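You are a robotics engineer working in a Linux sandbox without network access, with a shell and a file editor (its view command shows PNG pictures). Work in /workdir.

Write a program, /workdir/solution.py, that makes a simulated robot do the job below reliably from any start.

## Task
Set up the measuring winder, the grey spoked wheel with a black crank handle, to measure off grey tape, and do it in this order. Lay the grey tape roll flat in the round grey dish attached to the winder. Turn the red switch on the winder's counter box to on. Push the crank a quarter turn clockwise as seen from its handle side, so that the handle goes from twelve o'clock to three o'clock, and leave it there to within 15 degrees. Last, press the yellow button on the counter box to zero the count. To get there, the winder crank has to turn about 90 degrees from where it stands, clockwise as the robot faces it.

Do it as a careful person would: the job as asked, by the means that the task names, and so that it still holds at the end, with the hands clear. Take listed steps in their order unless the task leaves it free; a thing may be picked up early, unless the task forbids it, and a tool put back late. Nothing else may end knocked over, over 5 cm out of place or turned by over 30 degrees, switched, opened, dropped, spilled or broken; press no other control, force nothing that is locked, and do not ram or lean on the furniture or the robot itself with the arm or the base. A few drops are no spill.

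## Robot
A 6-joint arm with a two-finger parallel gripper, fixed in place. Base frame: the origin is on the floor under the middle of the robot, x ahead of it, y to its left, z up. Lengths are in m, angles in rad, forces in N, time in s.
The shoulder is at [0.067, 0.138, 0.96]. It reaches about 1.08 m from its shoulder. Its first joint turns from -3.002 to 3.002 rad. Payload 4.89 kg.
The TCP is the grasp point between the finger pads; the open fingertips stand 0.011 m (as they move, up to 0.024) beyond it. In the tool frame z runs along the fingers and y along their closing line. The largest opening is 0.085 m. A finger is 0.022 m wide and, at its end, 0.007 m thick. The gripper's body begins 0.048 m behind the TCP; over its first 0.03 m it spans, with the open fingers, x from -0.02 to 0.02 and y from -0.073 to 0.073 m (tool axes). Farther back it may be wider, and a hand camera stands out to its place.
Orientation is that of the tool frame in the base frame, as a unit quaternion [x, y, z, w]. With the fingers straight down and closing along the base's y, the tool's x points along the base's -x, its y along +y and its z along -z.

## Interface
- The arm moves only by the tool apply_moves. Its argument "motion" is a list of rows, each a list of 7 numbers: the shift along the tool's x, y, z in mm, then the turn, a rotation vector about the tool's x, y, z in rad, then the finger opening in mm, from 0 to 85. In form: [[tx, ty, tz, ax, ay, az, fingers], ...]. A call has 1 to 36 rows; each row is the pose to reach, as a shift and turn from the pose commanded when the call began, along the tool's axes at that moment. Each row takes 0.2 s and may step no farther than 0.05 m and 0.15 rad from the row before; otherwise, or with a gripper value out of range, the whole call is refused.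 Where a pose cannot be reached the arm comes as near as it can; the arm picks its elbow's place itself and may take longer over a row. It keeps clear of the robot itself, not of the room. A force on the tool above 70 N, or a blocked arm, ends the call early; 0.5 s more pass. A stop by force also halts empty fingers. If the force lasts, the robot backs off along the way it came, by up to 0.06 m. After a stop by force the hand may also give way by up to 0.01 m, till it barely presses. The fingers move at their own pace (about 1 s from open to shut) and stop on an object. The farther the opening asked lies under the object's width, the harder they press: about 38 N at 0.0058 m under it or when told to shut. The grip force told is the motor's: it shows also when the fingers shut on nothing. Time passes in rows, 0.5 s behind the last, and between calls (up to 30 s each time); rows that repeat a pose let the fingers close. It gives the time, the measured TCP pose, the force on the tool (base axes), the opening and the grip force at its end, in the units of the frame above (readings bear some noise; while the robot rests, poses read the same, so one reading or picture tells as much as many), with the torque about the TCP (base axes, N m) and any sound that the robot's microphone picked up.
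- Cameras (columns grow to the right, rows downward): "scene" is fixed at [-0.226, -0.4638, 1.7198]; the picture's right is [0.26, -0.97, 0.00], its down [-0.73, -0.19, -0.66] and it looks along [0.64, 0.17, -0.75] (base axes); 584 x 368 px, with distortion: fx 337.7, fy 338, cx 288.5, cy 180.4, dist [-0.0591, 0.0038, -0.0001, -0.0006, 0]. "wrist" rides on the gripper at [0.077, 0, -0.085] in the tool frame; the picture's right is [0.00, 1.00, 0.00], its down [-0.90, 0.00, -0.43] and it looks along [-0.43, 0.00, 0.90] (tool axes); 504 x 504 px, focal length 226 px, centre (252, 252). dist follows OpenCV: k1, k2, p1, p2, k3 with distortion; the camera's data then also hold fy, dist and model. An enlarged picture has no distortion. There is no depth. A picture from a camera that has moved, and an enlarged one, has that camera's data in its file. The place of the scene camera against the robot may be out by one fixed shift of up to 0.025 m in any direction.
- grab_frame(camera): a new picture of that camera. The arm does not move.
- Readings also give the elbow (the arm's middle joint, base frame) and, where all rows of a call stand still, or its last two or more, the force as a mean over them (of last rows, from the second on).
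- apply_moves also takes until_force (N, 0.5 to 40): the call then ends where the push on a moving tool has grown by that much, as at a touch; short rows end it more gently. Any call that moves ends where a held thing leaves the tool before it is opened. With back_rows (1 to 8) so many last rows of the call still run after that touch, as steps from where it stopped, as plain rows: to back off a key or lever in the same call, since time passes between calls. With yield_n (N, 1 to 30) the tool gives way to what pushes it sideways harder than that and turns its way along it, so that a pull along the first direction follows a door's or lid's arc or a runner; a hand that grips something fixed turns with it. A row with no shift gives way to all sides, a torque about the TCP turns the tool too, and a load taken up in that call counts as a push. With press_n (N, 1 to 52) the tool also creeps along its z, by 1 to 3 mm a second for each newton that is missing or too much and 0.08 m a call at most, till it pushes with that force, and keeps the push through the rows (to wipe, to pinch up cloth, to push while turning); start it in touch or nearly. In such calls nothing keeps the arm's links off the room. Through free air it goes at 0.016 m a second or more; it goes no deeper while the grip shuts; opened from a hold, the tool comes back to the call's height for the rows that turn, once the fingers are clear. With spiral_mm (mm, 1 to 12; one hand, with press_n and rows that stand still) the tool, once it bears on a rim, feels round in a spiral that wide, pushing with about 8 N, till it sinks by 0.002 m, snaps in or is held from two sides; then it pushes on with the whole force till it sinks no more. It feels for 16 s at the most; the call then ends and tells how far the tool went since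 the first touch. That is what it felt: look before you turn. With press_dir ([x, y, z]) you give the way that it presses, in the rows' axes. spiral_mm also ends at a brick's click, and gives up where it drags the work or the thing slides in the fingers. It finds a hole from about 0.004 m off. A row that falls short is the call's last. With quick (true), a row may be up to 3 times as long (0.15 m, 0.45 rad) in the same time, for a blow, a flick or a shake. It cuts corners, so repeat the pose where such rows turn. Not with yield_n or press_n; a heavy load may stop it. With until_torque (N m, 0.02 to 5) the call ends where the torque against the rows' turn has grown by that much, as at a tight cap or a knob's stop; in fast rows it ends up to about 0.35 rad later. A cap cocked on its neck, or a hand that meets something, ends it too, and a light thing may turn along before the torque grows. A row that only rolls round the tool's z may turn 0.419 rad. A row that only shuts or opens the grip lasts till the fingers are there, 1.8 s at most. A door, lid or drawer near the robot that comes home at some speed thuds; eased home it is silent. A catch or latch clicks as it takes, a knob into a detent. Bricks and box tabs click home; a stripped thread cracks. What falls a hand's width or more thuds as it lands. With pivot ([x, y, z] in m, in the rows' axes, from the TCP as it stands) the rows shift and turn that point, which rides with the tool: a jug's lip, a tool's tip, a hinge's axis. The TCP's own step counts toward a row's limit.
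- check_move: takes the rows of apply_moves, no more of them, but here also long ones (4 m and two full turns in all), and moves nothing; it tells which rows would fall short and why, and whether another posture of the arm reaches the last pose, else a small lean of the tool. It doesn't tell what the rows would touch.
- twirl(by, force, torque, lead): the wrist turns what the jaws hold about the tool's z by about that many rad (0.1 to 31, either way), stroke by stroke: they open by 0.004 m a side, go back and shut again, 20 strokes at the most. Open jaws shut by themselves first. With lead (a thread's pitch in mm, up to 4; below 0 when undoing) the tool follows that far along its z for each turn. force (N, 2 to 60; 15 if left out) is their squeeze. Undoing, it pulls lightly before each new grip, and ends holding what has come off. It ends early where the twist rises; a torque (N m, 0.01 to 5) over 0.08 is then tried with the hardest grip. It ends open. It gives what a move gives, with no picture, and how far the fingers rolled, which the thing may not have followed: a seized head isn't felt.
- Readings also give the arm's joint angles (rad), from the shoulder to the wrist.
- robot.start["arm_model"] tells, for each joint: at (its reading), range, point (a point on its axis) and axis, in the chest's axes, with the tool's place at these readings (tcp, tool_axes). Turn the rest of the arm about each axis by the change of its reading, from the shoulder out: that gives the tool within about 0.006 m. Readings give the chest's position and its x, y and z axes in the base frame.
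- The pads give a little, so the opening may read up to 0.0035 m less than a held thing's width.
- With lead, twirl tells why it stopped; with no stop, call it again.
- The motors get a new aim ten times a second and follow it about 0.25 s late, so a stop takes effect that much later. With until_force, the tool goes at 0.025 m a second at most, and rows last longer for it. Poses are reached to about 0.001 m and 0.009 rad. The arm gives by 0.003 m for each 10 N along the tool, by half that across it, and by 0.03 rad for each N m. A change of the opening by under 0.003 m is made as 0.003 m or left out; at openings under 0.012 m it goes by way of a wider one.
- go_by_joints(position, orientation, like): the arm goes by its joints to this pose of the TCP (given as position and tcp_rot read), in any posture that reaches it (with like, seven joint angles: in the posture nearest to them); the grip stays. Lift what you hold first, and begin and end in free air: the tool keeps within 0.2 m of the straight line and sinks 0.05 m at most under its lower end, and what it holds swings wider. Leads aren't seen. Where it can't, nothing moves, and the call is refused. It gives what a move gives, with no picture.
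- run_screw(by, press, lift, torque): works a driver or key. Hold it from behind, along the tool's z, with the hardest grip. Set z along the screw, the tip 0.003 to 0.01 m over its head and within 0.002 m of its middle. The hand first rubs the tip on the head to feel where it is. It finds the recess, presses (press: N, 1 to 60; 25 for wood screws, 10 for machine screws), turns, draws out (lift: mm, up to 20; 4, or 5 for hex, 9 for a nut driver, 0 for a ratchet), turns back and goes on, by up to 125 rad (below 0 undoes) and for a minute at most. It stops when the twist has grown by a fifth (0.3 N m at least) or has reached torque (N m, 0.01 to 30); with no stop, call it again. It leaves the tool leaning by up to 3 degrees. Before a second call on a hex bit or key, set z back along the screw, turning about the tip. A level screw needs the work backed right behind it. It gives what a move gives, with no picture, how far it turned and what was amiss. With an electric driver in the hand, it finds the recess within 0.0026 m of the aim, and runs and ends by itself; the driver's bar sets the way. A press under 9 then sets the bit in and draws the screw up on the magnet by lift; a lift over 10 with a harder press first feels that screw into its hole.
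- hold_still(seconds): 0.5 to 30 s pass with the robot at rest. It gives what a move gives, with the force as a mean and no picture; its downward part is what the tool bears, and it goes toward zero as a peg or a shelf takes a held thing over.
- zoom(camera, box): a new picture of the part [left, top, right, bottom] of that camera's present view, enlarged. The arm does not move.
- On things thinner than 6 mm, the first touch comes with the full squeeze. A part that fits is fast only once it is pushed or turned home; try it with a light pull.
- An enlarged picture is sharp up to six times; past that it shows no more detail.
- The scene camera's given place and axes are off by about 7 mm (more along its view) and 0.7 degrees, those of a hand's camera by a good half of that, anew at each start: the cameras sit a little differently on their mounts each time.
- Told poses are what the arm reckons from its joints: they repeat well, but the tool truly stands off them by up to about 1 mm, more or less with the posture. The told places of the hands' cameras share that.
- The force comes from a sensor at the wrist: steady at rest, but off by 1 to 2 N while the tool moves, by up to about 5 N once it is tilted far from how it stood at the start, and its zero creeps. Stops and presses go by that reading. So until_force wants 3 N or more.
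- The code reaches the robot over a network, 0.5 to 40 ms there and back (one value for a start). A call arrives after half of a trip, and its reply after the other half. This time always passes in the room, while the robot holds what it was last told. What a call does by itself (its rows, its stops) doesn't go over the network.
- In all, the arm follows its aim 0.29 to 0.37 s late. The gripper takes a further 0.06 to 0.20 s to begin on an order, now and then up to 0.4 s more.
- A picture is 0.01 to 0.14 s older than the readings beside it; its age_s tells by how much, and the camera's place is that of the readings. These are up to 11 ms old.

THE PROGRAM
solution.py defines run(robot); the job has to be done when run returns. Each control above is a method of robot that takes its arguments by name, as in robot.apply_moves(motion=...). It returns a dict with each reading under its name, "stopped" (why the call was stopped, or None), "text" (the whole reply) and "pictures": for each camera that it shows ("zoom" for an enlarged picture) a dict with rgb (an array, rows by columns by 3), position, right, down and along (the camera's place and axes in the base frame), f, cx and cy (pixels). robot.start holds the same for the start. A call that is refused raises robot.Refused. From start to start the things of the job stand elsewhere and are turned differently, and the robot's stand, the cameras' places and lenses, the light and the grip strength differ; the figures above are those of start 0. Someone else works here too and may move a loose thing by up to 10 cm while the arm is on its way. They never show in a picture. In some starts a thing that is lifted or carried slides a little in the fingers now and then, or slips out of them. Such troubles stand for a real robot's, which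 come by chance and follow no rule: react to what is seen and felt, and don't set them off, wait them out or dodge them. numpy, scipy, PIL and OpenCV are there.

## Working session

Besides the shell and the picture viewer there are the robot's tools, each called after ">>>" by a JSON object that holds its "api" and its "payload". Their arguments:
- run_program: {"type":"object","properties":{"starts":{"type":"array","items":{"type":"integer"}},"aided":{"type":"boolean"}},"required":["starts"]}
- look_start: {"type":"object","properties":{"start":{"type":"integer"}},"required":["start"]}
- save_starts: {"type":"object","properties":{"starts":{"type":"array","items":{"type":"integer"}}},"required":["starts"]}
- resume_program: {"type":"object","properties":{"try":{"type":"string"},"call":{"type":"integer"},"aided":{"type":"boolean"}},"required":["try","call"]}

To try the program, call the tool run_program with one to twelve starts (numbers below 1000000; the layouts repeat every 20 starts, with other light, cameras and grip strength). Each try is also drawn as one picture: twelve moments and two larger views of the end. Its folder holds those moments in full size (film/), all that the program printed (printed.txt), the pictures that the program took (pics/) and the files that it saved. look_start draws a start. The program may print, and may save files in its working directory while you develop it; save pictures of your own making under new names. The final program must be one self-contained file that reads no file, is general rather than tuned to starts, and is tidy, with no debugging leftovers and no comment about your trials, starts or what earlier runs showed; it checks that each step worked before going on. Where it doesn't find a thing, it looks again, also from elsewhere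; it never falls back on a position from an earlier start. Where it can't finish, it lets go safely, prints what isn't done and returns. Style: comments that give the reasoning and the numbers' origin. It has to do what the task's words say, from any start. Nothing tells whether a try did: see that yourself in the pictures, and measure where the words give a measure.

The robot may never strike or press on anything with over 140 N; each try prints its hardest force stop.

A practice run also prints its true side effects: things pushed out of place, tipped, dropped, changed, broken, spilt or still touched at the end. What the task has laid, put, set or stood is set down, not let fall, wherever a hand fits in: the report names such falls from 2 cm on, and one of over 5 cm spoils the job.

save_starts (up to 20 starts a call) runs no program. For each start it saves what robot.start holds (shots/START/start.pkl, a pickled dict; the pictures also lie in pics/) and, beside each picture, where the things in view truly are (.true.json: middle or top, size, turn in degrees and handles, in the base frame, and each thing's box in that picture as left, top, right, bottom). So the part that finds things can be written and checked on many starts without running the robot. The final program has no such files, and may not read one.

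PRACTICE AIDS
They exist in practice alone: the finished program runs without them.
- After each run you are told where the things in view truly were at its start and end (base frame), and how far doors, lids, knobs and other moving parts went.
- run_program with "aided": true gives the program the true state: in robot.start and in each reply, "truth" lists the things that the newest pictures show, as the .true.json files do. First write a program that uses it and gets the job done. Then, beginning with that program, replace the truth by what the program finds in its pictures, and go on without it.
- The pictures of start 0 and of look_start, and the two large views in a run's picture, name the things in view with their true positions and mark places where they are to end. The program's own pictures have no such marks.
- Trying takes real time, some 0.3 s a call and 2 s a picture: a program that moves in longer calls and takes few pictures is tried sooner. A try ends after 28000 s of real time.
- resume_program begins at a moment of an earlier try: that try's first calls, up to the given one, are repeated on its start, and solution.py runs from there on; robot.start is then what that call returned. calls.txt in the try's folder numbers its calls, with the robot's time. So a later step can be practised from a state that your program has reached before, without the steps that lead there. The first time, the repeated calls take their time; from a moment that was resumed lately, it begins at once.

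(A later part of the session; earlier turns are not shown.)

```bash
cd /workdir && ls runs/019_start28; cat runs/019_start28/printed.txt; grep -n -E "find_roll|choose_hold|STOP|stop|Setback" runs/019_start28/log.txt | head -40; sed -n 1,120p runs/019_start28/log.txt | cut -c1-200
```

```text
calls.txt
film
film.png
fit.json
log.txt
pics
printed.txt
solution.py
Setback: the fingers met something on their way round the roll's wall.
The winder is set up.
frame [  0.5442  -0.4454   0.7992 -45.0045] mount [-1.5 -0.8  1.2 -8.1 -6.2  4.5] fmax 18.6
41:>> find_roll (([-0.0882, -0.4018, -0. ]), ([ 0.1976, -0.6671, 0.7992]))
42:>> choose_hold (([-0.041, 0. , 0.045]), ([ 0., -0., -1.]))
46:>> find_roll (([-0.0881, -0.4018, -0. ]), ([ 0.1977, -0.6672, 0.7992]))
49:>> find_roll (([-0.0877, -0.4017, -0. ]), ([ 0.198 , -0.6674, 0.7992]))
52:44 apply 51.8 [-128.7 -401.7 69.2] F [-0.4 -0.4 1.4] M [ 0.04 -0.07 0.03] w 0.0504 0.1 {'stopped': "stopped in row 9: the force on the tool changed by as much as was asked; the commanded pos
60:>> find_roll (([-0.1387, -0.3599, 0.005 ]), ([ 0.1916, -0.6018, 0.8042]))
61:>> choose_hold (([-0.041, 0. , 0.045]), ([ 0., 0., -1.]))
65:>> find_roll (([-0.1372, -0.3621, -0. ]), ([ 0.1911, -0.6044, 0.7992]))
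68:>> find_roll (([-0.1367, -0.3619, -0. ]), ([ 0.1916, -0.6046, 0.7992]))
75:67 apply 89.6 [ 18.7 -265.4 49.4] F [ 0.4 -0.3 0.6] M [0.03 0.07 0. ] w 0.018 35.8 {'stopped': "stopped in row 21: the force on the tool changed by as much as was asked; the commanded pose n
80:>> find_roll (([ 0.059, -0.266, 0.005]), ([ 0.3978, -0.6752, 0.8042]))
1 apply 2.1 [ 461.2 -239.8 1267.5] F [-0.3 0.5 1. ] M [-0.09 -0.01 0.02] w 0.0852 0.0
2 apply 3.9 [ 462.2 -238.4 1320.2] F [0.4 0.4 0.1] M [-0.05 0.05 -0.03] w 0.0852 0.1
3 hold_ 4.9 [ 462.1 -238.3 1320.2] F [ 0.1 0.4 -0.3] M [-0.05 0. -0.02] w 0.0852 0.0
>> fit_winder (([ 0.5453, -0.4423, 0.7987, -44.8666]), ([-0. , 0. , -0. , -0.0001, 0. , 0. ]), 0.26)
>> find_winder [ 0.5453 -0.4423 0.7987 -44.8666]
5 apply 7.4 [-199.5 257.3 522.1] F [-0.1 -0.1 0. ] M [ 0.03 -0.01 -0.01] w 0.0852 0.0
6 apply 9.5 [-200.6 257.5 299.9] F [ 0.3 -0.3 0.5] M [0.06 0.04 0.03] w 0.0852 0.0
7 apply 11.2 [-86.1 256.8 199.1] F [-0.6 -0.4 0.5] M [ 0.06 -0.07 0.05] w 0.0852 0.1
8 hold_ 12.2 [-86.3 256.8 199.1] F [-0.5 -0.4 0.6] M [ 0.06 -0.05 0.05] w 0.0852 0.1
>> find_pointer -35.0
>> fit_winder (([ 0.5472, -0.4437, 0.799 , -44.3834]), ([ 0., -0., -0., 0., 0., 0.]), 0.0)
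10 apply 13.6 [-29.7 257.6 145.6] F [-0.3 0. 0.5] M [-0. -0.01 0.02] w 0.0852 0.0
11 hold_ 14.7 [-29.7 257.7 145.6] F [-0.7 -0.1 0.7] M [ 0.02 -0.06 0.03] w 0.0852 0.0
>> find_pointer -35.0
>> fit_winder (([ 0.5483, -0.4462, 0.7976, -44.5864]), ([ 0.0002, -0.0003, 0.0031, -0.0059, -0.004 , -0.0007]), 0.37)
13 apply 16.8 [-64.6 237.4 140.1] F [ 0.3 -0. 0.9] M [0.04 0.11 0.02] w 0.0852 0.0
14 hold_ 17.9 [-64.6 237.7 139.9] F [0.4 0.2 0.9] M [0.01 0.11 0.01] w 0.0852 0.0
>> find_pointer -35.0
>> fit_winder (([ 0.5456, -0.4469, 0.7975, -44.6656]), ([-0.0022, -0.0014, 0.0026, -0.0068, -0.0041, 0.0004]), 0.41)
16 apply 19.4 [-53.9 270.5 144.7] F [-0.3 -0.6 1. ] M [0.14 0.03 0.04] w 0.0852 0.0
17 hold_ 20.5 [-53.9 270.3 144.9] F [-0.4 -0.8 0.7] M [ 0.16 -0.02 0.07] w 0.0852 0.1
>> find_pointer -35.0
>> fit_winder (([ 0.5449, -0.4454, 0.7993, -44.7979]), ([-0.0015, -0.0012, 0.0007, -0.0092, -0.0042, 0.0019]), 0.57)
19 apply 22.1 [-77.7 259.2 135.8] F [0.4 0.8 1.2] M [-0.06 0.14 -0.08] w 0.0852 0.0
20 hold_ 23.1 [-77.9 259.2 135.5] F [0.4 0.8 1.3] M [-0.04 0.14 -0.07] w 0.0852 0.0
>> find_pointer -35.0
>> fit_winder (([ 0.5446, -0.4456, 0.7987, -44.9034]), ([-0.0016, -0.0012, 0.0015, -0.0084, -0.0057, 0.0034]), 0.61)
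22 apply 24.7 [-55.5 249.4 144.2] F [-0.2 1.1 1. ] M [-0.14 0.04 -0.08] w 0.0852 0.0
23 hold_ 25.7 [-55.4 249.4 144.1] F [-0.4 0.8 0.7] M [-0.11 0. -0.06] w 0.0852 0.0
>> find_pointer -35.0
>> fit_winder (([ 0.5443, -0.4453, 0.7987, -44.9613]), ([-0.0017, -0.0013, 0.0014, -0.0082, -0.005 , 0.0042]), 0.62)
25 apply 27.3 [-63.5 280.2 139.3] F [0.1 0.2 0.8] M [ 0.01 0.06 -0.02] w 0.0852 0.0
26 hold_ 28.3 [-63.5 280.2 139.3] F [0.2 0.2 0.5] M [ 0. 0.04 -0.02] w 0.0852 0.1
>> find_pointer -35.0
>> fit_winder (([ 0.5442, -0.4454, 0.7992, -45.0045]), ([-0.0015, -0.0008, 0.0012, -0.0081, -0.0062, 0.0045]), 0.95)
28 apply 29.5 [-79. 280.2 163.8] F [-0.4 -0.1 0.6] M [0.03 0. 0.01] w 0.0852 0.0
29 apply 31.0 [-200.6 280.5 164. ] F [ 0.4 -0.5 0.7] M [0.1 0.1 0.04] w 0.0852 0.1
30 apply 32.5 [-200.1 280.7 299.6] F [-0. 0.7 0.3] M [-0.06 0.01 -0.07] w 0.0852 0.1
31 apply 36.5 [-200.5 -265.2 299.4] F [-0.1 0.4 0. ] M [-0.07 -0. 0.02] w 0.0852 0.1
32 hold_ 37.5 [-200.5 -265. 299.4] F [-0.3 0.4 0. ] M [-0.07 -0.01 0.01] w 0.0852 0.1
>> find_roll (([-0.0882, -0.4018, -0. ]), ([ 0.1976, -0.6671, 0.7992]))
>> choose_hold (([-0.041, 0. , 0.045]), ([ 0., -0., -1.]))
35 apply 41.7 [-200.4 -402.1 299.9] F [-0.2 0.4 0.2] M [-0.05 -0.02 0.03] w 0.0852 0.1
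36 apply 43.5 [-129.8 -400.9 164.9] F [-0.4 -0.5 -0.2] M [ 0.07 -0.04 0.04] w 0.0852 0.1
37 hold_ 44.5 [-129.5 -400.9 164.6] F [-0.8 0.1 -0.1] M [-0.02 -0.11 0.04] w 0.0852 0.0
>> find_roll (([-0.0881, -0.4018, -0. ]), ([ 0.1977, -0.6672, 0.7992]))
39 apply 45.7 [-128.7 -401.8 105.5] F [-0.8 -0.5 -0.1] M [ 0.08 -0.11 0.01] w 0.0852 0.0
40 hold_ 46.8 [-128.7 -401.8 105. ] F [-0.5 -0.5 -0.1] M [ 0.08 -0.06 0.01] w 0.0852 0.0
>> find_roll (([-0.0877, -0.4017, -0. ]), ([ 0.198 , -0.6674, 0.7992]))
42 apply 48.5 [-128.7 -401.8 105. ] F [-0.6 -0.5 0.1] M [ 0.08 -0.08 0. ] w 0.0504 0.1
43 apply 49.4 [-128.9 -401.5 94.4] F [-0.6 -0.1 0. ] M [ 0.01 -0.08 0.02] w 0.0504 0.2
44 apply 51.8 [-128.7 -401.7 69.2] F [-0.4 -0.4 1.4] M [ 0.04 -0.07 0.03] w 0.0504 0.1 {'stopped': "stopped in row 9: the force on the tool changed by as much as was asked; the commanded pos
45 apply 52.7 [-128.7 -401.7 69.3] F [-0.2 0.1 0.9] M [-0.01 -0.02 0.04] w 0.0504 0.4
46 apply 54.5 [-129.6 -402.4 159.9] F [ 0. 0. -0.2] M [-0.01 -0. 0.01] w 0.0504 0.0
47 apply 55.6 [-129.9 -402.2 189.6] F [-0.7 0.6 -0.9] M [-0.08 -0.11 -0.01] w 0.0504 0.1
48 apply 56.9 [-200. -401.6 189.6] F [ 0.2 -0.1 -0.3] M [0.02 0.04 0.01] w 0.0504 0.0
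49 apply 58.5 [-200.3 -401.3 299.8] F [-0.3 -0.3 -0.5] M [ 0.04 -0.04 0.02] w 0.0504 0.0
50 apply 62.0 [-199.6 -265.7 299.9] F [-0.6 0.1 -0.4] M [-0.01 -0.08 0. ] w 0.0852 0.2
51 hold_ 63.0 [-199.6 -265.8 300. ] F [-0.6 -0.2 -0.2] M [ 0.04 -0.07 0. ] w 0.0852 0.1
>> find_roll (([-0.1387, -0.3599, 0.005 ]), ([ 0.1916, -0.6018, 0.8042]))
>> choose_hold (([-0.041, 0. , 0.045]), ([ 0., 0., -1.]))
54 apply 67.2 [-199.7 -359.7 300.4] F [-0.2 0.1 -0.5] M [-0.03 -0. 0.01] w 0.0852 0.1
55 apply 68.8 [-179.6 -360.3 169.8] F [0.1 0.1 0.3] M [-0.02 -0.01 0.01] w 0.0852 0.0
56 hold_ 69.8 [-179.9 -360.1 169.7] F [-0.2 0.2 0.4] M [-0.01 -0.04 0.02] w 0.0852 0.0
>> find_roll (([-0.1372, -0.3621, -0. ]), ([ 0.1911, -0.6044, 0.7992]))
58 apply 71.1 [-179. -362. 105.2] F [-1.1 -0.6 0.2] M [ 0.1 -0.14 0.01] w 0.0852 0.1
59 hold_ 72.1 [-178.9 -361.8 105.3] F [-0.6 -0.3 0.1] M [ 0.05 -0.08 0.01] w 0.0852 0.0
>> find_roll (([-0.1367, -0.3619, -0. ]), ([ 0.1916, -0.6046, 0.7992]))
61 apply 73.8 [-178.9 -361.8 104.3] F [-0.4 -0. 0.4] M [-0.01 -0.05 0.01] w 0.0504 0.0
62 apply 74.7 [-178. -362.6 94.8] F [-0.6 -0.9 -0.1] M [ 0.13 -0.09 0.02] w 0.0504 0.0
63 apply 78.0 [-177.1 -361.3 44.5] F [-0.3 -0.4 0.2] M [ 0.06 -0.03 0.01] w 0.0504 0.0
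64 apply 79.8 [-177.2 -361.3 44.4] F [-0.7 -0.7 1.1] M [0.1 0. 0.01] w 0.018 36.2
65 apply 81.1 [-177.4 -361.3 82.4] F [-0.2 -0.8 -1.4] M [0.11 0.01 0. ] w 0.018 36.1
66 apply 84.8 [ 18.8 -265.4 84.2] F [-0.8 -0.1 -0.7] M [-0.01 -0.08 0. ] w 0.018 35.6
67 apply 89.6 [ 18.7 -265.4 49.4] F [ 0.4 -0.3 0.6] M [0.03 0.07 0. ] w 0.018 35.8 {'stopped': "stopped in row 21: the force on the tool changed by as much as was asked; the commanded pose n
68 apply 90.9 [ 18.8 -265.4 49.4] F [-0.2 0.1 0.5] M [ 0. -0.03 0.01] w 0.0501 0.1
69 apply 92.8 [ 18.9 -265.4 159.8] F [-0.3 -0.1 -0.3] M [ 0.04 -0.04 0. ] w 0.0501 0.0
70 apply 94.4 [ 19.7 -266. 160.1] F [ 0. -0.3 -0.4] M [ 0.02 -0.01 0. ] w 0.0849 0.0
71 hold_ 95.4 [ 19.7 -266. 160.2] F [ 0.1 -0.4 -0.4] M [0.06 0.01 0. ] w 0.0849 0.0
>> find_roll (([ 0.059, -0.266, 0.005]), ([ 0.3978, -0.6752, 0.8042]))
73 apply 96.7 [ 19.5 -265.8 189.7] F [-1.1 -0.1 -0.4] M [ 0. -0.14 -0.02] w 0.0849 0.0
74 apply 98.8 [-199.9 -264.7 191.2] F [ 0.3 -0.1 -0.6] M [0.04 0.05 0.01] w 0.0849 0.1
75 apply 100.4 [-200.1 -264.7 300.1] F [-0.8 -0.1 -0.4] M [ 0. -0.1 0. ] w 0.0849 0.1
76 apply 104.2 [-198.9 257.7 301.1] F [ 0.4 -0.5 0.3] M [0.08 0.06 0.04] w 0.0849 0.1
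77 apply 106.2 [-73.2 257.9 138.2] F [-0.6 0.4 0.9] M [-0.03 0.01 -0.03] w 0.0849 0.0
78 hold_ 107.2 [-73.4 258. 137.9] F [-0.7 0.4 1.1] M [-0.04 0.01 -0.04] w 0.0849 0.0
>> find_pointer -35.0
>> read_display (False, False)
80 apply 109.1 [-81.5 229.5 84.1] F [-0.1 -0.1 1.5] M [ 0.16 0.11 -0.01] w 0.0297 0.0
81 apply 110.1 [-81.9 228.8 84.1] F [-0.6 -0.1 1. ] M [0.13 0.04 0.01] w 0.0297 0.1
82 apply 112.8 [-55.9 211.6 59.5] F [-0.3 -0.6 1. ] M [0.15 0.06 0.05] w 0.0297 0.0
83 apply 114.3 [-55.9 211.4 59.5] F [-0.3 -1. 1.1] M [ 0.16 0.12 -0.04] w 0.0099 36.1
84 apply 119.9 [-56. 198.7 59.6] F [ 2.2 4.2 -0.1] M [-0.62 0.06 -0.03] w 0.0099 35.7 {'heard': 'click'}
85 apply 121.2 [-56.6 197.7 59.5] F [-0.1 1.3 1.2] M [-0.21 0.11 -0.13] w 0.0297 0.1
86 apply 122.9 [-81.7 180.4 83.8] F [-0.3 1.4 1.3] M [-0.2 0.1 -0.16] w 0.0297 0.1
87 apply 124.9 [-73.3 259. 137.7] F [-0.6 -0.1 0.6] M [ 0.04 0. -0.02] w 0.0849 0.1
88 hold_ 125.9 [-73.3 259. 137.6] F [-0.4 -0.2 0.5] M [0.06 0. 0. ] w 0.0849 0.0
>> find_pointer 32.4
>> read_display (True, False)
90 apply 127.1 [-93.8 259. 159.6] F [-0.4 -0.1 0.6] M [ 0.04 0.01 -0.01] w 0.0849 0.0
91 apply 128.6 [-199.8 259.2 160.1] F [0.1 0.4 1. ] M [-0.02 0.11 -0.05] w 0.0849 0.1
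92 apply 130.2 [-199.2 259.4 300. ] F [-0.6 0.3 0.7] M [-0.01 0.01 -0.06] w 0.0849 0.1
93 apply 132.5 [-201.2 -0.5 300.5] F [-0.4 0.3 1. ] M [-0.01 0.07 -0.07] w 0.0849 0.0
94 apply 133.8 [-171.8 2.6 322.3] F [-0.6 0.8 2. ] M [-0.01 0.21 -0.14] w 0.0849 0.2
95 hold_ 134.9 [-171.8 2.6 322.4] F [-1. 0.3 1.6] M [ 0.01 0.13 -0.07] w 0.0849 0.0
>> find_handle -0.2046269139658638
97 apply 136.6 [-145.3 -0.2 290.5] F [-1.2 0.6 2.9] M [ 0.01 0.35 -0.12] w 0.0345 0.0
98 apply 137.7 [-129.9 0.1 290. ] F [-1.2 0.4 3.2] M [ 0.05 0.45 -0.09] w 0.0345 0.0
99 apply 138.6 [-129.7 0.4 289.9] F [-1.1 -0.1 3. ] M [ 0.06 0.44 -0.04] w 0.0345 0.1
100 apply 141.8 [-85.3 0.2 290. ] F [-2.1 0.4 2.7] M [ 0.04 0.4 -0.1 ] w 0.0345 0.1
101 apply 148.9 [-84.8 -68.6 218.5] F [ 1.6 2.5 18. ] M [-0. 0.34 -0.04] w 0.0363 6.9
102 apply 150.0 [-85.2 -68.4 213.1] F [ 0.8 0.8 18.6] M [ 0.02 0.28 -0.03] w 0.0369 7.6
103 apply 151.3 [-85.5 -69.8 215.9] F [-1. 0.4 2.4] M [ 0.05 0.36 -0.12] w 0.0345 0.0
104 apply 152.9 [-85.5 -69.8 215.9] F [-1.5 0.4 2.5] M [ 0.05 0.37 -0.11] w 0.0705 0.1
105 apply 154.8 [-144.8 -69.7 216.2] F [-0.2 0.2 2.2] M [ 0.04 0.3 -0.07] w 0.0705 0.0
106 apply 158.3 [-172.3 -67.7 253.2] F [-0.6 0.3 1.3] M [ 0.01 0.13 -0.08] w 0.0852 0.0
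107 hold_ 159.4 [-172.4 -67.6 253.3] F [-0.5 0.5 1.4] M [ 0.01 0.13 -0.09] w 0.0852 0.2
>> find_handle 89.79537308603415
109 apply 160.5 [-199.2 -67.7 265.8] F [-0.2 -0.1 2.1] M [ 0.04 0.27 -0.03] w 0.0852 0.1
110 apply 161.5 [-200.6 -67.9 266. ] F [-0.1 0.4 1.8] M [ 0.04 0.23 -0.09] w 0.0852 0.1
```

```bash
cd /workdir && python3 -m pyflakes dev/main.py 2>&1 | head; awk 'length > 120 {print FILENAME": "FNR": "length}' dev/main.py; ls runs | tail -30
```

```text
python3.13: No module named pyflakes
013_start7
013_start8
013_start9
014_start6
015_start9
016_start11
016_start12
016_start13
016_start15
016_start16
016_start17
016_start18
016_start19
016_start5
016_start6
016_start9
017_start9
018_start7
019_start20
019_start21
019_start22
019_start23
019_start24
019_start25
019_start26
019_start27
019_start28
019_start29
019_start30
019_start31
```

```bash
cd /workdir && python3 - <<'E'
import ast,re,collections
src=open('dev/main.py').read()
t=ast.parse(src)
defs=set()
for n in ast.walk(t):
    if isinstance(n,(ast.FunctionDef,ast.ClassDef)): defs.add(n.name)
for n in t.body:
    if isinstance(n,ast.Assign):
        for x in ast.walk(n.targets[0]):
            if isinstance(x,ast.Name): defs.add(x.id)
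    if isinstance(n,(ast.Import,ast.ImportFrom)):
        for a in n.names: defs.add(a.asname or a.name)
for d in sorted(defs):
    c=len(re.findall(r'\b'+re.escape(d)+r'\b',src))
    if c<2: print('unused',d)
print([l for l in src.splitlines() if re.search(r'open\(|truth|pickle|json|debug|TODO|trial',l)])
E
cp dev/main.py solution.py && md5sum solution.py dev/main.py
```

```text
unused run
[]
fca1551582eabc2b18b8c08c2eba14df  solution.py
fca1551582eabc2b18b8c08c2eba14df  dev/main.py
```

>>> {"api": "run_program", "payload": {"starts": [100,101,102,103,104,105,106,107,108,109,110,111]}}

```text
start 100: the program ran to its end; ended at 164 s after 112 calls; force stops 0; side effects: none; picture: runs/020_start100/film.png
truly, at the start (base frame, m): tape roll middle [0.151, -0.491, 0.824], turned -23.0 degrees; pay-off dish top [0.4, -0.675, 0.805], turned -135.0 degrees; measuring winder power switch middle [0.666, -0.277, 0.85], turned to 0.0 degrees (shut 0.0, open 70.0); winder crank middle [0.548, -0.449, 1.024], turned to 0.0 degrees (shut 0.0, open 360.0)
truly, at the end (base frame, m): tape roll middle [0.398, -0.676, 0.829], turned -24.0 degrees; measuring winder power switch middle [0.666, -0.277, 0.85], turned to 70.0 degrees (shut 0.0, open 70.0); winder crank middle [0.546, -0.452, 1.02], turned to 90.5 degrees (shut 0.0, open 360.0); zero button middle [0.745, -0.208, 0.83], slid to -0.0 (shut 0.0, open 0.004); wiping cloth middle [0.496, -0.075, 0.801], its own corners [[0.492, 0.03, 0.801], [0.397, -0.096, 0.801], [0.497, -0.176, 0.801], [0.592, -0.049, 0.801]], 100% lying open; parts box middle [0.693, 0.085, 0.83], turned -135.0 degrees; parts box middle [0.813, -0.035, 0.83], turned -135.0 degrees
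truly, parts that move: measuring winder power switch turns from 0 (shut) to 70 (open) degrees: 0 at the start, 0 to 70 on the way, 70 at the end; winder crank turns from 0 (shut) to 360 (open) degrees: 0 at the start, 0 to 90.5 on the way, 90.5 at the end; zero button slides from 0 (shut) to 4 (open) mm: -0 at the start, -0 to 4 on the way, -0 at the end
The winder is set up.

start 101: the program ran to its end; ended at 199 s after 145 calls; force stops 0; side effects: none; picture: runs/020_start101/film.png
truly, at the start (base frame, m): tape roll middle [0.321, -0.492, 0.824], turned -17.0 degrees; pay-off dish top [0.435, -0.781, 0.805], turned -135.0 degrees; measuring winder power switch middle [0.701, -0.383, 0.85], turned to 0.0 degrees (shut 0.0, open 70.0); winder crank middle [0.584, -0.556, 1.024], turned to 0.0 degrees (shut 0.0, open 360.0)
truly, at the end (base frame, m): tape roll middle [0.433, -0.779, 0.829], turned -27.0 degrees; pay-off dish top [0.435, -0.781, 0.805], turned -135.0 degrees; measuring winder power switch middle [0.701, -0.383, 0.85], turned to 70.0 degrees (shut 0.0, open 70.0); winder crank middle [0.581, -0.558, 1.02], turned to 90.1 degrees (shut 0.0, open 360.0); zero button middle [0.781, -0.314, 0.83], slid to -0.0 (shut 0.0, open 0.004); wiping cloth middle [0.531, -0.181, 0.801], its own corners [[0.527, -0.076, 0.801], [0.433, -0.202, 0.801], [0.533, -0.282, 0.801], [0.627, -0.155, 0.801]], 100% lying open; parts box middle [0.728, -0.021, 0.83], turned -135.0 degrees; parts box middle [0.849, -0.141, 0.83], turned -135.0 degrees; tape reel middle [0.403, -0.332, 0.808], turned -135.0 degrees
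truly, parts that move: measuring winder power switch turns from 0 (shut) to 70 (open) degrees: 0 at the start, 0 to 70 on the way, 70 at the end; winder crank turns from 0 (shut) to 360 (open) degrees: 0 at the start, 0 to 90.1 on the way, 90.1 at the end; zero button slides from 0 (shut) to 4 (open) mm: -0 at the start, -0 to 4 on the way, -0 at the end
Setback: the tape roll is no longer where it was seen.
Setback: the hand was stopped (stopped in row 10: the held thing left the tool; the commanded pose is now the measured one).
The winder is set up.

start 102: the program ran to its end; ended at 165 s after 112 calls; force stops 0; side effects: none; picture: runs/020_start102/film.png
truly, at the start (base frame, m): tape roll middle [0.32, -0.511, 0.824], turned -77.0 degrees; pay-off dish top [0.4, -0.675, 0.805], turned -135.0 degrees; measuring winder power switch middle [0.666, -0.277, 0.85], turned to 0.0 degrees (shut 0.0, open 70.0); winder crank middle [0.548, -0.449, 1.024], turned to 0.0 degrees (shut 0.0, open 360.0)
truly, at the end (base frame, m): tape roll middle [0.398, -0.674, 0.829], turned -79.0 degrees; measuring winder power switch middle [0.666, -0.277, 0.85], turned to 70.0 degrees (shut 0.0, open 70.0); winder crank middle [0.546, -0.452, 1.02], turned to 89.8 degrees (shut 0.0, open 360.0); zero button middle [0.745, -0.208, 0.83], slid to -0.0 (shut 0.0, open 0.004); wiping cloth middle [0.496, -0.075, 0.801], its own corners [[0.492, 0.03, 0.801], [0.397, -0.096, 0.801], [0.497, -0.176, 0.801], [0.592, -0.049, 0.801]], 100% lying open; parts box middle [0.693, 0.085, 0.83], turned -135.0 degrees; parts box middle [0.813, -0.035, 0.83], turned -135.0 degrees; tape reel middle [0.295, -0.299, 0.808], turned -135.0 degrees
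truly, parts that move: measuring winder power switch turns from 0 (shut) to 70 (open) degrees: 0 at the start, 0 to 70 on the way, 70 at the end; winder crank turns from 0 (shut) to 360 (open) degrees: 0 at the start, 0 to 89.8 on the way, 89.8 at the end; zero button slides from 0 (shut) to 4 (open) mm: -0 at the start, -0 to 4 on the way, -0 at the end
The winder is set up.

start 103: the program ran to its end; ended at 155 s after 107 calls; force stops 0; side effects: none; picture: runs/020_start103/film.png
truly, at the start (base frame, m): tape roll middle [0.29, -0.628, 0.824], turned 32.0 degrees; pay-off dish top [0.435, -0.781, 0.805], turned -135.0 degrees; measuring winder power switch middle [0.701, -0.383, 0.85], turned to 0.0 degrees (shut 0.0, open 70.0); winder crank middle [0.584, -0.556, 1.024], turned to 0.0 degrees (shut 0.0, open 360.0); zero button middle [0.781, -0.314, 0.83], slid to -0.0 (shut 0.0, open 0.004); tape reel middle [0.079, -0.656, 0.808], turned 135.0 degrees
truly, at the end (base frame, m): tape roll middle [0.433, -0.78, 0.829], turned 31.0 degrees; measuring winder power switch middle [0.701, -0.383, 0.85], turned to 70.0 degrees (shut 0.0, open 70.0); winder crank middle [0.581, -0.558, 1.02], turned to 90.2 degrees (shut 0.0, open 360.0); zero button middle [0.781, -0.314, 0.83], slid to -0.0 (shut 0.0, open 0.004); wiping cloth middle [0.531, -0.181, 0.801], its own corners [[0.527, -0.076, 0.801], [0.433, -0.202, 0.801], [0.533, -0.282, 0.801], [0.627, -0.155, 0.801]], 100% lying open; parts box middle [0.728, -0.021, 0.83], turned -135.0 degrees; parts box middle [0.849, -0.141, 0.83], turned -135.0 degrees; tape reel middle [0.397, -0.338, 0.808], turned -135.0 degrees
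truly, parts that move: measuring winder power switch turns from 0 (shut) to 70 (open) degrees: 0 at the start, 0 to 70 on the way, 70 at the end; winder crank turns from 0 (shut) to 360 (open) degrees: 0 at the start, 0 to 90.2 on the way, 90.2 at the end; zero button slides from 0 (shut) to 4 (open) mm: -0 at the start, -0 to 4 on the way, -0 at the end
The winder is set up.

start 104: the program ran to its end; ended at 159 s after 107 calls; force stops 0; side effects: none; picture: runs/020_start104/film.png
truly, at the start (base frame, m): tape roll middle [0.412, -0.425, 0.824], turned 28.0 degrees; pay-off dish top [0.81, -0.245, 0.805], turned -90.0 degrees; measuring winder power switch middle [0.717, 0.225, 0.85], turned to 0.0 degrees (shut 0.0, open 70.0); winder crank middle [0.756, 0.02, 1.024], turned to 0.0 degrees (shut 0.0, open 360.0)
truly, at the end (base frame, m): tape roll middle [0.808, -0.245, 0.829], turned 28.0 degrees; measuring winder power switch middle [0.717, 0.225, 0.85], turned to 70.0 degrees (shut 0.0, open 70.0); winder crank middle [0.756, 0.016, 1.02], turned to 90.4 degrees (shut 0.0, open 360.0); zero button middle [0.724, 0.33, 0.83], slid to -0.0 (shut 0.0, open 0.004); wiping cloth middle [0.454, 0.248, 0.801], its own corners [[0.377, 0.319, 0.801], [0.399, 0.163, 0.801], [0.526, 0.177, 0.801], [0.504, 0.334, 0.801]], 100% lying open; parts box middle [0.48, 0.5, 0.83], turned -90.0 degrees; parts box middle [0.65, 0.5, 0.83], turned -90.0 degrees
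truly, parts that move: measuring winder power switch turns from 0 (shut) to 70 (open) degrees: 0 at the start, 0 to 70 on the way, 70 at the end; winder crank turns from 0 (shut) to 360 (open) degrees: 0 at the start, 0 to 90.4 on the way, 90.4 at the end; zero button slides from 0 (shut) to 4 (open) mm: -0 at the start, -0 to 4 on the way, -0 at the end; laser marker door turns from 0 (shut) to 110 (open) degrees: 0 at the start, 0 to 0 on the way, 0 at the end
The winder is set up.

start 105: the program ran to its end; ended at 156 s after 108 calls; force stops 0; side effects: none; picture: runs/020_start105/film.png
truly, at the start (base frame, m): tape roll middle [0.069, -0.617, 0.824], turned 28.0 degrees; pay-off dish top [0.364, -0.711, 0.805], turned -135.0 degrees; measuring winder power switch middle [0.631, -0.313, 0.85], turned to 0.0 degrees (shut 0.0, open 70.0); winder crank middle [0.513, -0.485, 1.024], turned to 0.0 degrees (shut 0.0, open 360.0)
truly, at the end (base frame, m): tape roll middle [0.361, -0.71, 0.829], turned 28.0 degrees; measuring winder power switch middle [0.631, -0.313, 0.85], turned to 70.0 degrees (shut 0.0, open 70.0); winder crank middle [0.51, -0.488, 1.02], turned to 89.9 degrees (shut 0.0, open 360.0); zero button middle [0.71, -0.243, 0.83], slid to -0.0 (shut 0.0, open 0.004); wiping cloth middle [0.46, -0.11, 0.801], its own corners [[0.457, -0.005, 0.801], [0.362, -0.132, 0.801], [0.462, -0.211, 0.801], [0.557, -0.085, 0.801]], 100% lying open; parts box middle [0.658, 0.049, 0.83], turned -135.0 degrees; parts box middle [0.778, -0.071, 0.83], turned -135.0 degrees
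truly, parts that move: measuring winder power switch turns from 0 (shut) to 70 (open) degrees: 0 at the start, 0 to 70 on the way, 70 at the end; winder crank turns from 0 (shut) to 360 (open) degrees: 0 at the start, 0 to 89.9 on the way, 89.9 at the end; zero button slides from 0 (shut) to 4 (open) mm: -0 at the start, -0 to 4 on the way, -0 at the end; laser marker door turns from 0 (shut) to 110 (open) degrees: 0 at the start, 0 to 0 on the way, 0 at the end
The winder is set up.

start 106: the program ran to its end; ended at 161 s after 108 calls; force stops 0; side effects: none; picture: runs/020_start106/film.png
truly, at the start (base frame, m): tape roll middle [0.221, -0.745, 0.824], turned -85.0 degrees; pay-off dish top [0.47, -0.746, 0.805], turned -135.0 degrees; measuring winder power switch middle [0.737, -0.348, 0.85], turned to 0.0 degrees (shut 0.0, open 70.0); winder crank middle [0.619, -0.52, 1.024], turned to 0.0 degrees (shut 0.0, open 360.0); zero button middle [0.816, -0.279, 0.83], slid to -0.0 (shut 0.0, open 0.004); tape reel middle [0.247, -0.489, 0.808], turned -135.0 degrees
truly, at the end (base frame, m): tape roll middle [0.472, -0.745, 0.829], turned -84.0 degrees; measuring winder power switch middle [0.737, -0.348, 0.85], turned to 70.0 degrees (shut 0.0, open 70.0); winder crank middle [0.616, -0.523, 1.02], turned to 90.2 degrees (shut 0.0, open 360.0); zero button middle [0.816, -0.279, 0.83], slid to -0.0 (shut 0.0, open 0.004); wiping cloth middle [0.567, -0.145, 0.801], its own corners [[0.563, -0.04, 0.801], [0.468, -0.167, 0.801], [0.568, -0.247, 0.801], [0.663, -0.12, 0.801]], 100% lying open; parts box middle [0.764, 0.014, 0.83], turned -135.0 degrees; parts box middle [0.884, -0.106, 0.83], turned -135.0 degrees
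truly, parts that move: measuring winder power switch turns from 0 (shut) to 70 (open) degrees: 0 at the start, 0 to 70 on the way, 70 at the end; winder crank turns from 0 (shut) to 360 (open) degrees: 0 at the start, 0 to 90.2 on the way, 90.2 at the end; zero button slides from 0 (shut) to 4 (open) mm: -0 at the start, -0 to 4 on the way, -0 at the end; laser marker door turns from 0 (shut) to 110 (open) degrees: 0 at the start, 0 to 0 on the way, 0 at the end
The winder is set up.

start 107: the program ran to its end; ended at 153 s after 108 calls; force stops 0; side effects: none; picture: runs/020_start107/film.png
truly, at the start (base frame, m): tape roll middle [0.178, -0.663, 0.824], turned -34.0 degrees; pay-off dish top [0.4, -0.746, 0.805], turned -135.0 degrees; measuring winder power switch middle [0.666, -0.348, 0.85], turned to 0.0 degrees (shut 0.0, open 70.0); winder crank middle [0.548, -0.52, 1.024], turned to 0.0 degrees (shut 0.0, open 360.0)
truly, at the end (base frame, m): tape roll middle [0.399, -0.745, 0.829], turned -33.0 degrees; pay-off dish top [0.4, -0.746, 0.805], turned -135.0 degrees; measuring winder power switch middle [0.666, -0.348, 0.85], turned to 70.0 degrees (shut 0.0, open 70.0); winder crank middle [0.546, -0.523, 1.02], turned to 90.2 degrees (shut 0.0, open 360.0); zero button middle [0.745, -0.279, 0.83], slid to -0.0 (shut 0.0, open 0.004); wiping cloth middle [0.496, -0.145, 0.801], its own corners [[0.492, -0.04, 0.801], [0.397, -0.167, 0.801], [0.497, -0.247, 0.801], [0.592, -0.12, 0.801]], 100% lying open; parts box middle [0.693, 0.014, 0.83], turned -135.0 degrees; parts box middle [0.813, -0.106, 0.83], turned -135.0 degrees
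truly, parts that move: measuring winder power switch turns from 0 (shut) to 70 (open) degrees: 0 at the start, 0 to 70 on the way, 70 at the end; winder crank turns from 0 (shut) to 360 (open) degrees: 0 at the start, 0 to 90.2 on the way, 90.2 at the end; zero button slides from 0 (shut) to 4 (open) mm: -0 at the start, -0 to 4 on the way, -0 at the end; laser marker door turns from 0 (shut) to 110 (open) degrees: 0 at the start, 0 to 0 on the way, 0 at the end
The winder is set up.

start 108: the program ran to its end; ended at 157 s after 107 calls; force stops 0; side effects: none; picture: runs/020_start108/film.png
truly, at the start (base frame, m): tape roll middle [0.198, -0.668, 0.824], turned 52.0 degrees; pay-off dish top [0.4, -0.675, 0.805], turned -135.0 degrees; measuring winder power switch middle [0.666, -0.277, 0.85], turned to 0.0 degrees (shut 0.0, open 70.0); winder crank middle [0.548, -0.449, 1.024], turned to 0.0 degrees (shut 0.0, open 360.0); zero button middle [0.745, -0.208, 0.83], slid to -0.0 (shut 0.0, open 0.004); tape reel middle [0.288, -0.359, 0.808], turned -135.0 degrees
truly, at the end (base frame, m): tape roll middle [0.397, -0.673, 0.829], turned 52.0 degrees; pay-off dish top [0.4, -0.675, 0.805], turned -135.0 degrees; measuring winder power switch middle [0.666, -0.277, 0.85], turned to 70.0 degrees (shut 0.0, open 70.0); winder crank middle [0.546, -0.452, 1.02], turned to 90.0 degrees (shut 0.0, open 360.0); zero button middle [0.745, -0.208, 0.83], slid to -0.0 (shut 0.0, open 0.004); wiping cloth middle [0.496, -0.075, 0.801], its own corners [[0.492, 0.03, 0.801], [0.397, -0.096, 0.801], [0.497, -0.176, 0.801], [0.592, -0.049, 0.801]], 100% lying open; parts box middle [0.693, 0.085, 0.83], turned -135.0 degrees; parts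 box middle [0.813, -0.035, 0.83], turned -135.0 degrees
truly, parts that move: measuring winder power switch turns from 0 (shut) to 70 (open) degrees: 0 at the start, 0 to 70 on the way, 70 at the end; winder crank turns from 0 (shut) to 360 (open) degrees: 0 at the start, 0 to 90 on the way, 90 at the end; zero button slides from 0 (shut) to 4 (open) mm: -0 at the start, -0 to 4 on the way, -0 at the end; laser marker door turns from 0 (shut) to 110 (open) degrees: 0 at the start, 0 to 0 on the way, 0 at the end
The winder is set up.

start 109: the program ran to its end; ended at 154 s after 108 calls; force stops 0; side effects: none; picture: runs/020_start109/film.png
truly, at the start (base frame, m): tape roll middle [0.042, -0.598, 0.824], turned 24.0 degrees; pay-off dish top [0.4, -0.675, 0.805], turned -135.0 degrees; measuring winder power switch middle [0.666, -0.277, 0.85], turned to 0.0 degrees (shut 0.0, open 70.0); winder crank middle [0.548, -0.449, 1.024], turned to 0.0 degrees (shut 0.0, open 360.0)
truly, at the end (base frame, m): tape roll middle [0.4, -0.674, 0.829], turned 23.0 degrees; measuring winder power switch middle [0.666, -0.277, 0.85], turned to 70.0 degrees (shut 0.0, open 70.0); winder crank middle [0.546, -0.452, 1.02], turned to 90.0 degrees (shut 0.0, open 360.0); zero button middle [0.745, -0.208, 0.83], slid to -0.0 (shut 0.0, open 0.004); wiping cloth middle [0.496, -0.075, 0.801], its own corners [[0.492, 0.03, 0.801], [0.397, -0.096, 0.801], [0.497, -0.176, 0.801], [0.592, -0.049, 0.801]], 100% lying open; parts box middle [0.693, 0.085, 0.83], turned -135.0 degrees; parts box middle [0.813, -0.035, 0.83], turned -135.0 degrees
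truly, parts that move: measuring winder power switch turns from 0 (shut) to 70 (open) degrees: 0 at the start, 0 to 70 on the way, 70 at the end; winder crank turns from 0 (shut) to 360 (open) degrees: 0 at the start, 0 to 90 on the way, 90 at the end; zero button slides from 0 (shut) to 4 (open) mm: -0 at the start, -0 to 4 on the way, -0 at the end; laser marker door turns from 0 (shut) to 110 (open) degrees: 0 at the start, 0 to 0 on the way, 0 at the end
The winder is set up.

start 110: the program ran to its end; ended at 152 s after 107 calls; force stops 0; side effects: none; picture: runs/020_start110/film.png
truly, at the start (base frame, m): tape roll middle [0.092, -0.59, 0.824], turned -7.0 degrees; pay-off dish top [0.364, -0.711, 0.805], turned -135.0 degrees; measuring winder power switch middle [0.631, -0.313, 0.85], turned to 0.0 degrees (shut 0.0, open 70.0); winder crank middle [0.513, -0.485, 1.024], turned to 0.0 degrees (shut 0.0, open 360.0)
truly, at the end (base frame, m): tape roll middle [0.363, -0.709, 0.829], turned -8.0 degrees; measuring winder power switch middle [0.631, -0.313, 0.85], turned to 70.0 degrees (shut 0.0, open 70.0); winder crank middle [0.51, -0.488, 1.02], turned to 89.6 degrees (shut 0.0, open 360.0); zero button middle [0.71, -0.243, 0.83], slid to -0.0 (shut 0.0, open 0.004); wiping cloth middle [0.46, -0.11, 0.801], its own corners [[0.457, -0.005, 0.801], [0.362, -0.132, 0.801], [0.462, -0.211, 0.801], [0.557, -0.085, 0.801]], 100% lying open; parts box middle [0.658, 0.049, 0.83], turned -135.0 degrees; parts box middle [0.778, -0.071, 0.83], turned -135.0 degrees
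truly, parts that move: measuring winder power switch turns from 0 (shut) to 70 (open) degrees: 0 at the start, 0 to 70 on the way, 70 at the end; winder crank turns from 0 (shut) to 360 (open) degrees: 0 at the start, 0 to 89.6 on the way, 89.6 at the end; zero button slides from 0 (shut) to 4 (open) mm: -0 at the start, -0 to 4 on the way, -0 at the end; laser marker door turns from 0 (shut) to 110 (open) degrees: 0 at the start, 0 to 0 on the way, 0 at the end
The winder is set up.

start 111: the program ran to its end; ended at 159 s after 109 calls; force stops 0; side effects: none; picture: runs/020_start111/film.png
truly, at the start (base frame, m): tape roll middle [0.334, -0.43, 0.824], turned -135.0 degrees; pay-off dish top [0.4, -0.675, 0.805], turned -135.0 degrees; measuring winder power switch middle [0.666, -0.277, 0.85], turned to 0.0 degrees (shut 0.0, open 70.0); winder crank middle [0.548, -0.449, 1.024], turned to 0.0 degrees (shut 0.0, open 360.0); zero button middle [0.745, -0.208, 0.83], slid to -0.0 (shut 0.0, open 0.004)
truly, at the end (base frame, m): tape roll middle [0.398, -0.671, 0.829], turned -134.0 degrees; pay-off dish top [0.4, -0.675, 0.805], turned -135.0 degrees; measuring winder power switch middle [0.666, -0.277, 0.85], turned to 70.0 degrees (shut 0.0, open 70.0); winder crank middle [0.546, -0.452, 1.02], turned to 89.4 degrees (shut 0.0, open 360.0); zero button middle [0.745, -0.208, 0.83], slid to -0.0 (shut 0.0, open 0.004); wiping cloth middle [0.496, -0.075, 0.801], its own corners [[0.492, 0.03, 0.801], [0.397, -0.096, 0.801], [0.497, -0.176, 0.801], [0.592, -0.049, 0.801]], 100% lying open; parts box middle [0.693, 0.085, 0.83], turned -135.0 degrees; parts box middle [0.813, -0.035, 0.83], turned -135.0 degrees
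truly, parts that move: measuring winder power switch turns from 0 (shut) to 70 (open) degrees: 0 at the start, 0 to 70 on the way, 70 at the end; winder crank turns from 0 (shut) to 360 (open) degrees: 0 at the start, 0 to 89.4 on the way, 89.4 at the end; zero button slides from 0 (shut) to 4 (open) mm: -0 at the start, -0 to 4 on the way, -0 at the end
The winder is set up.
```

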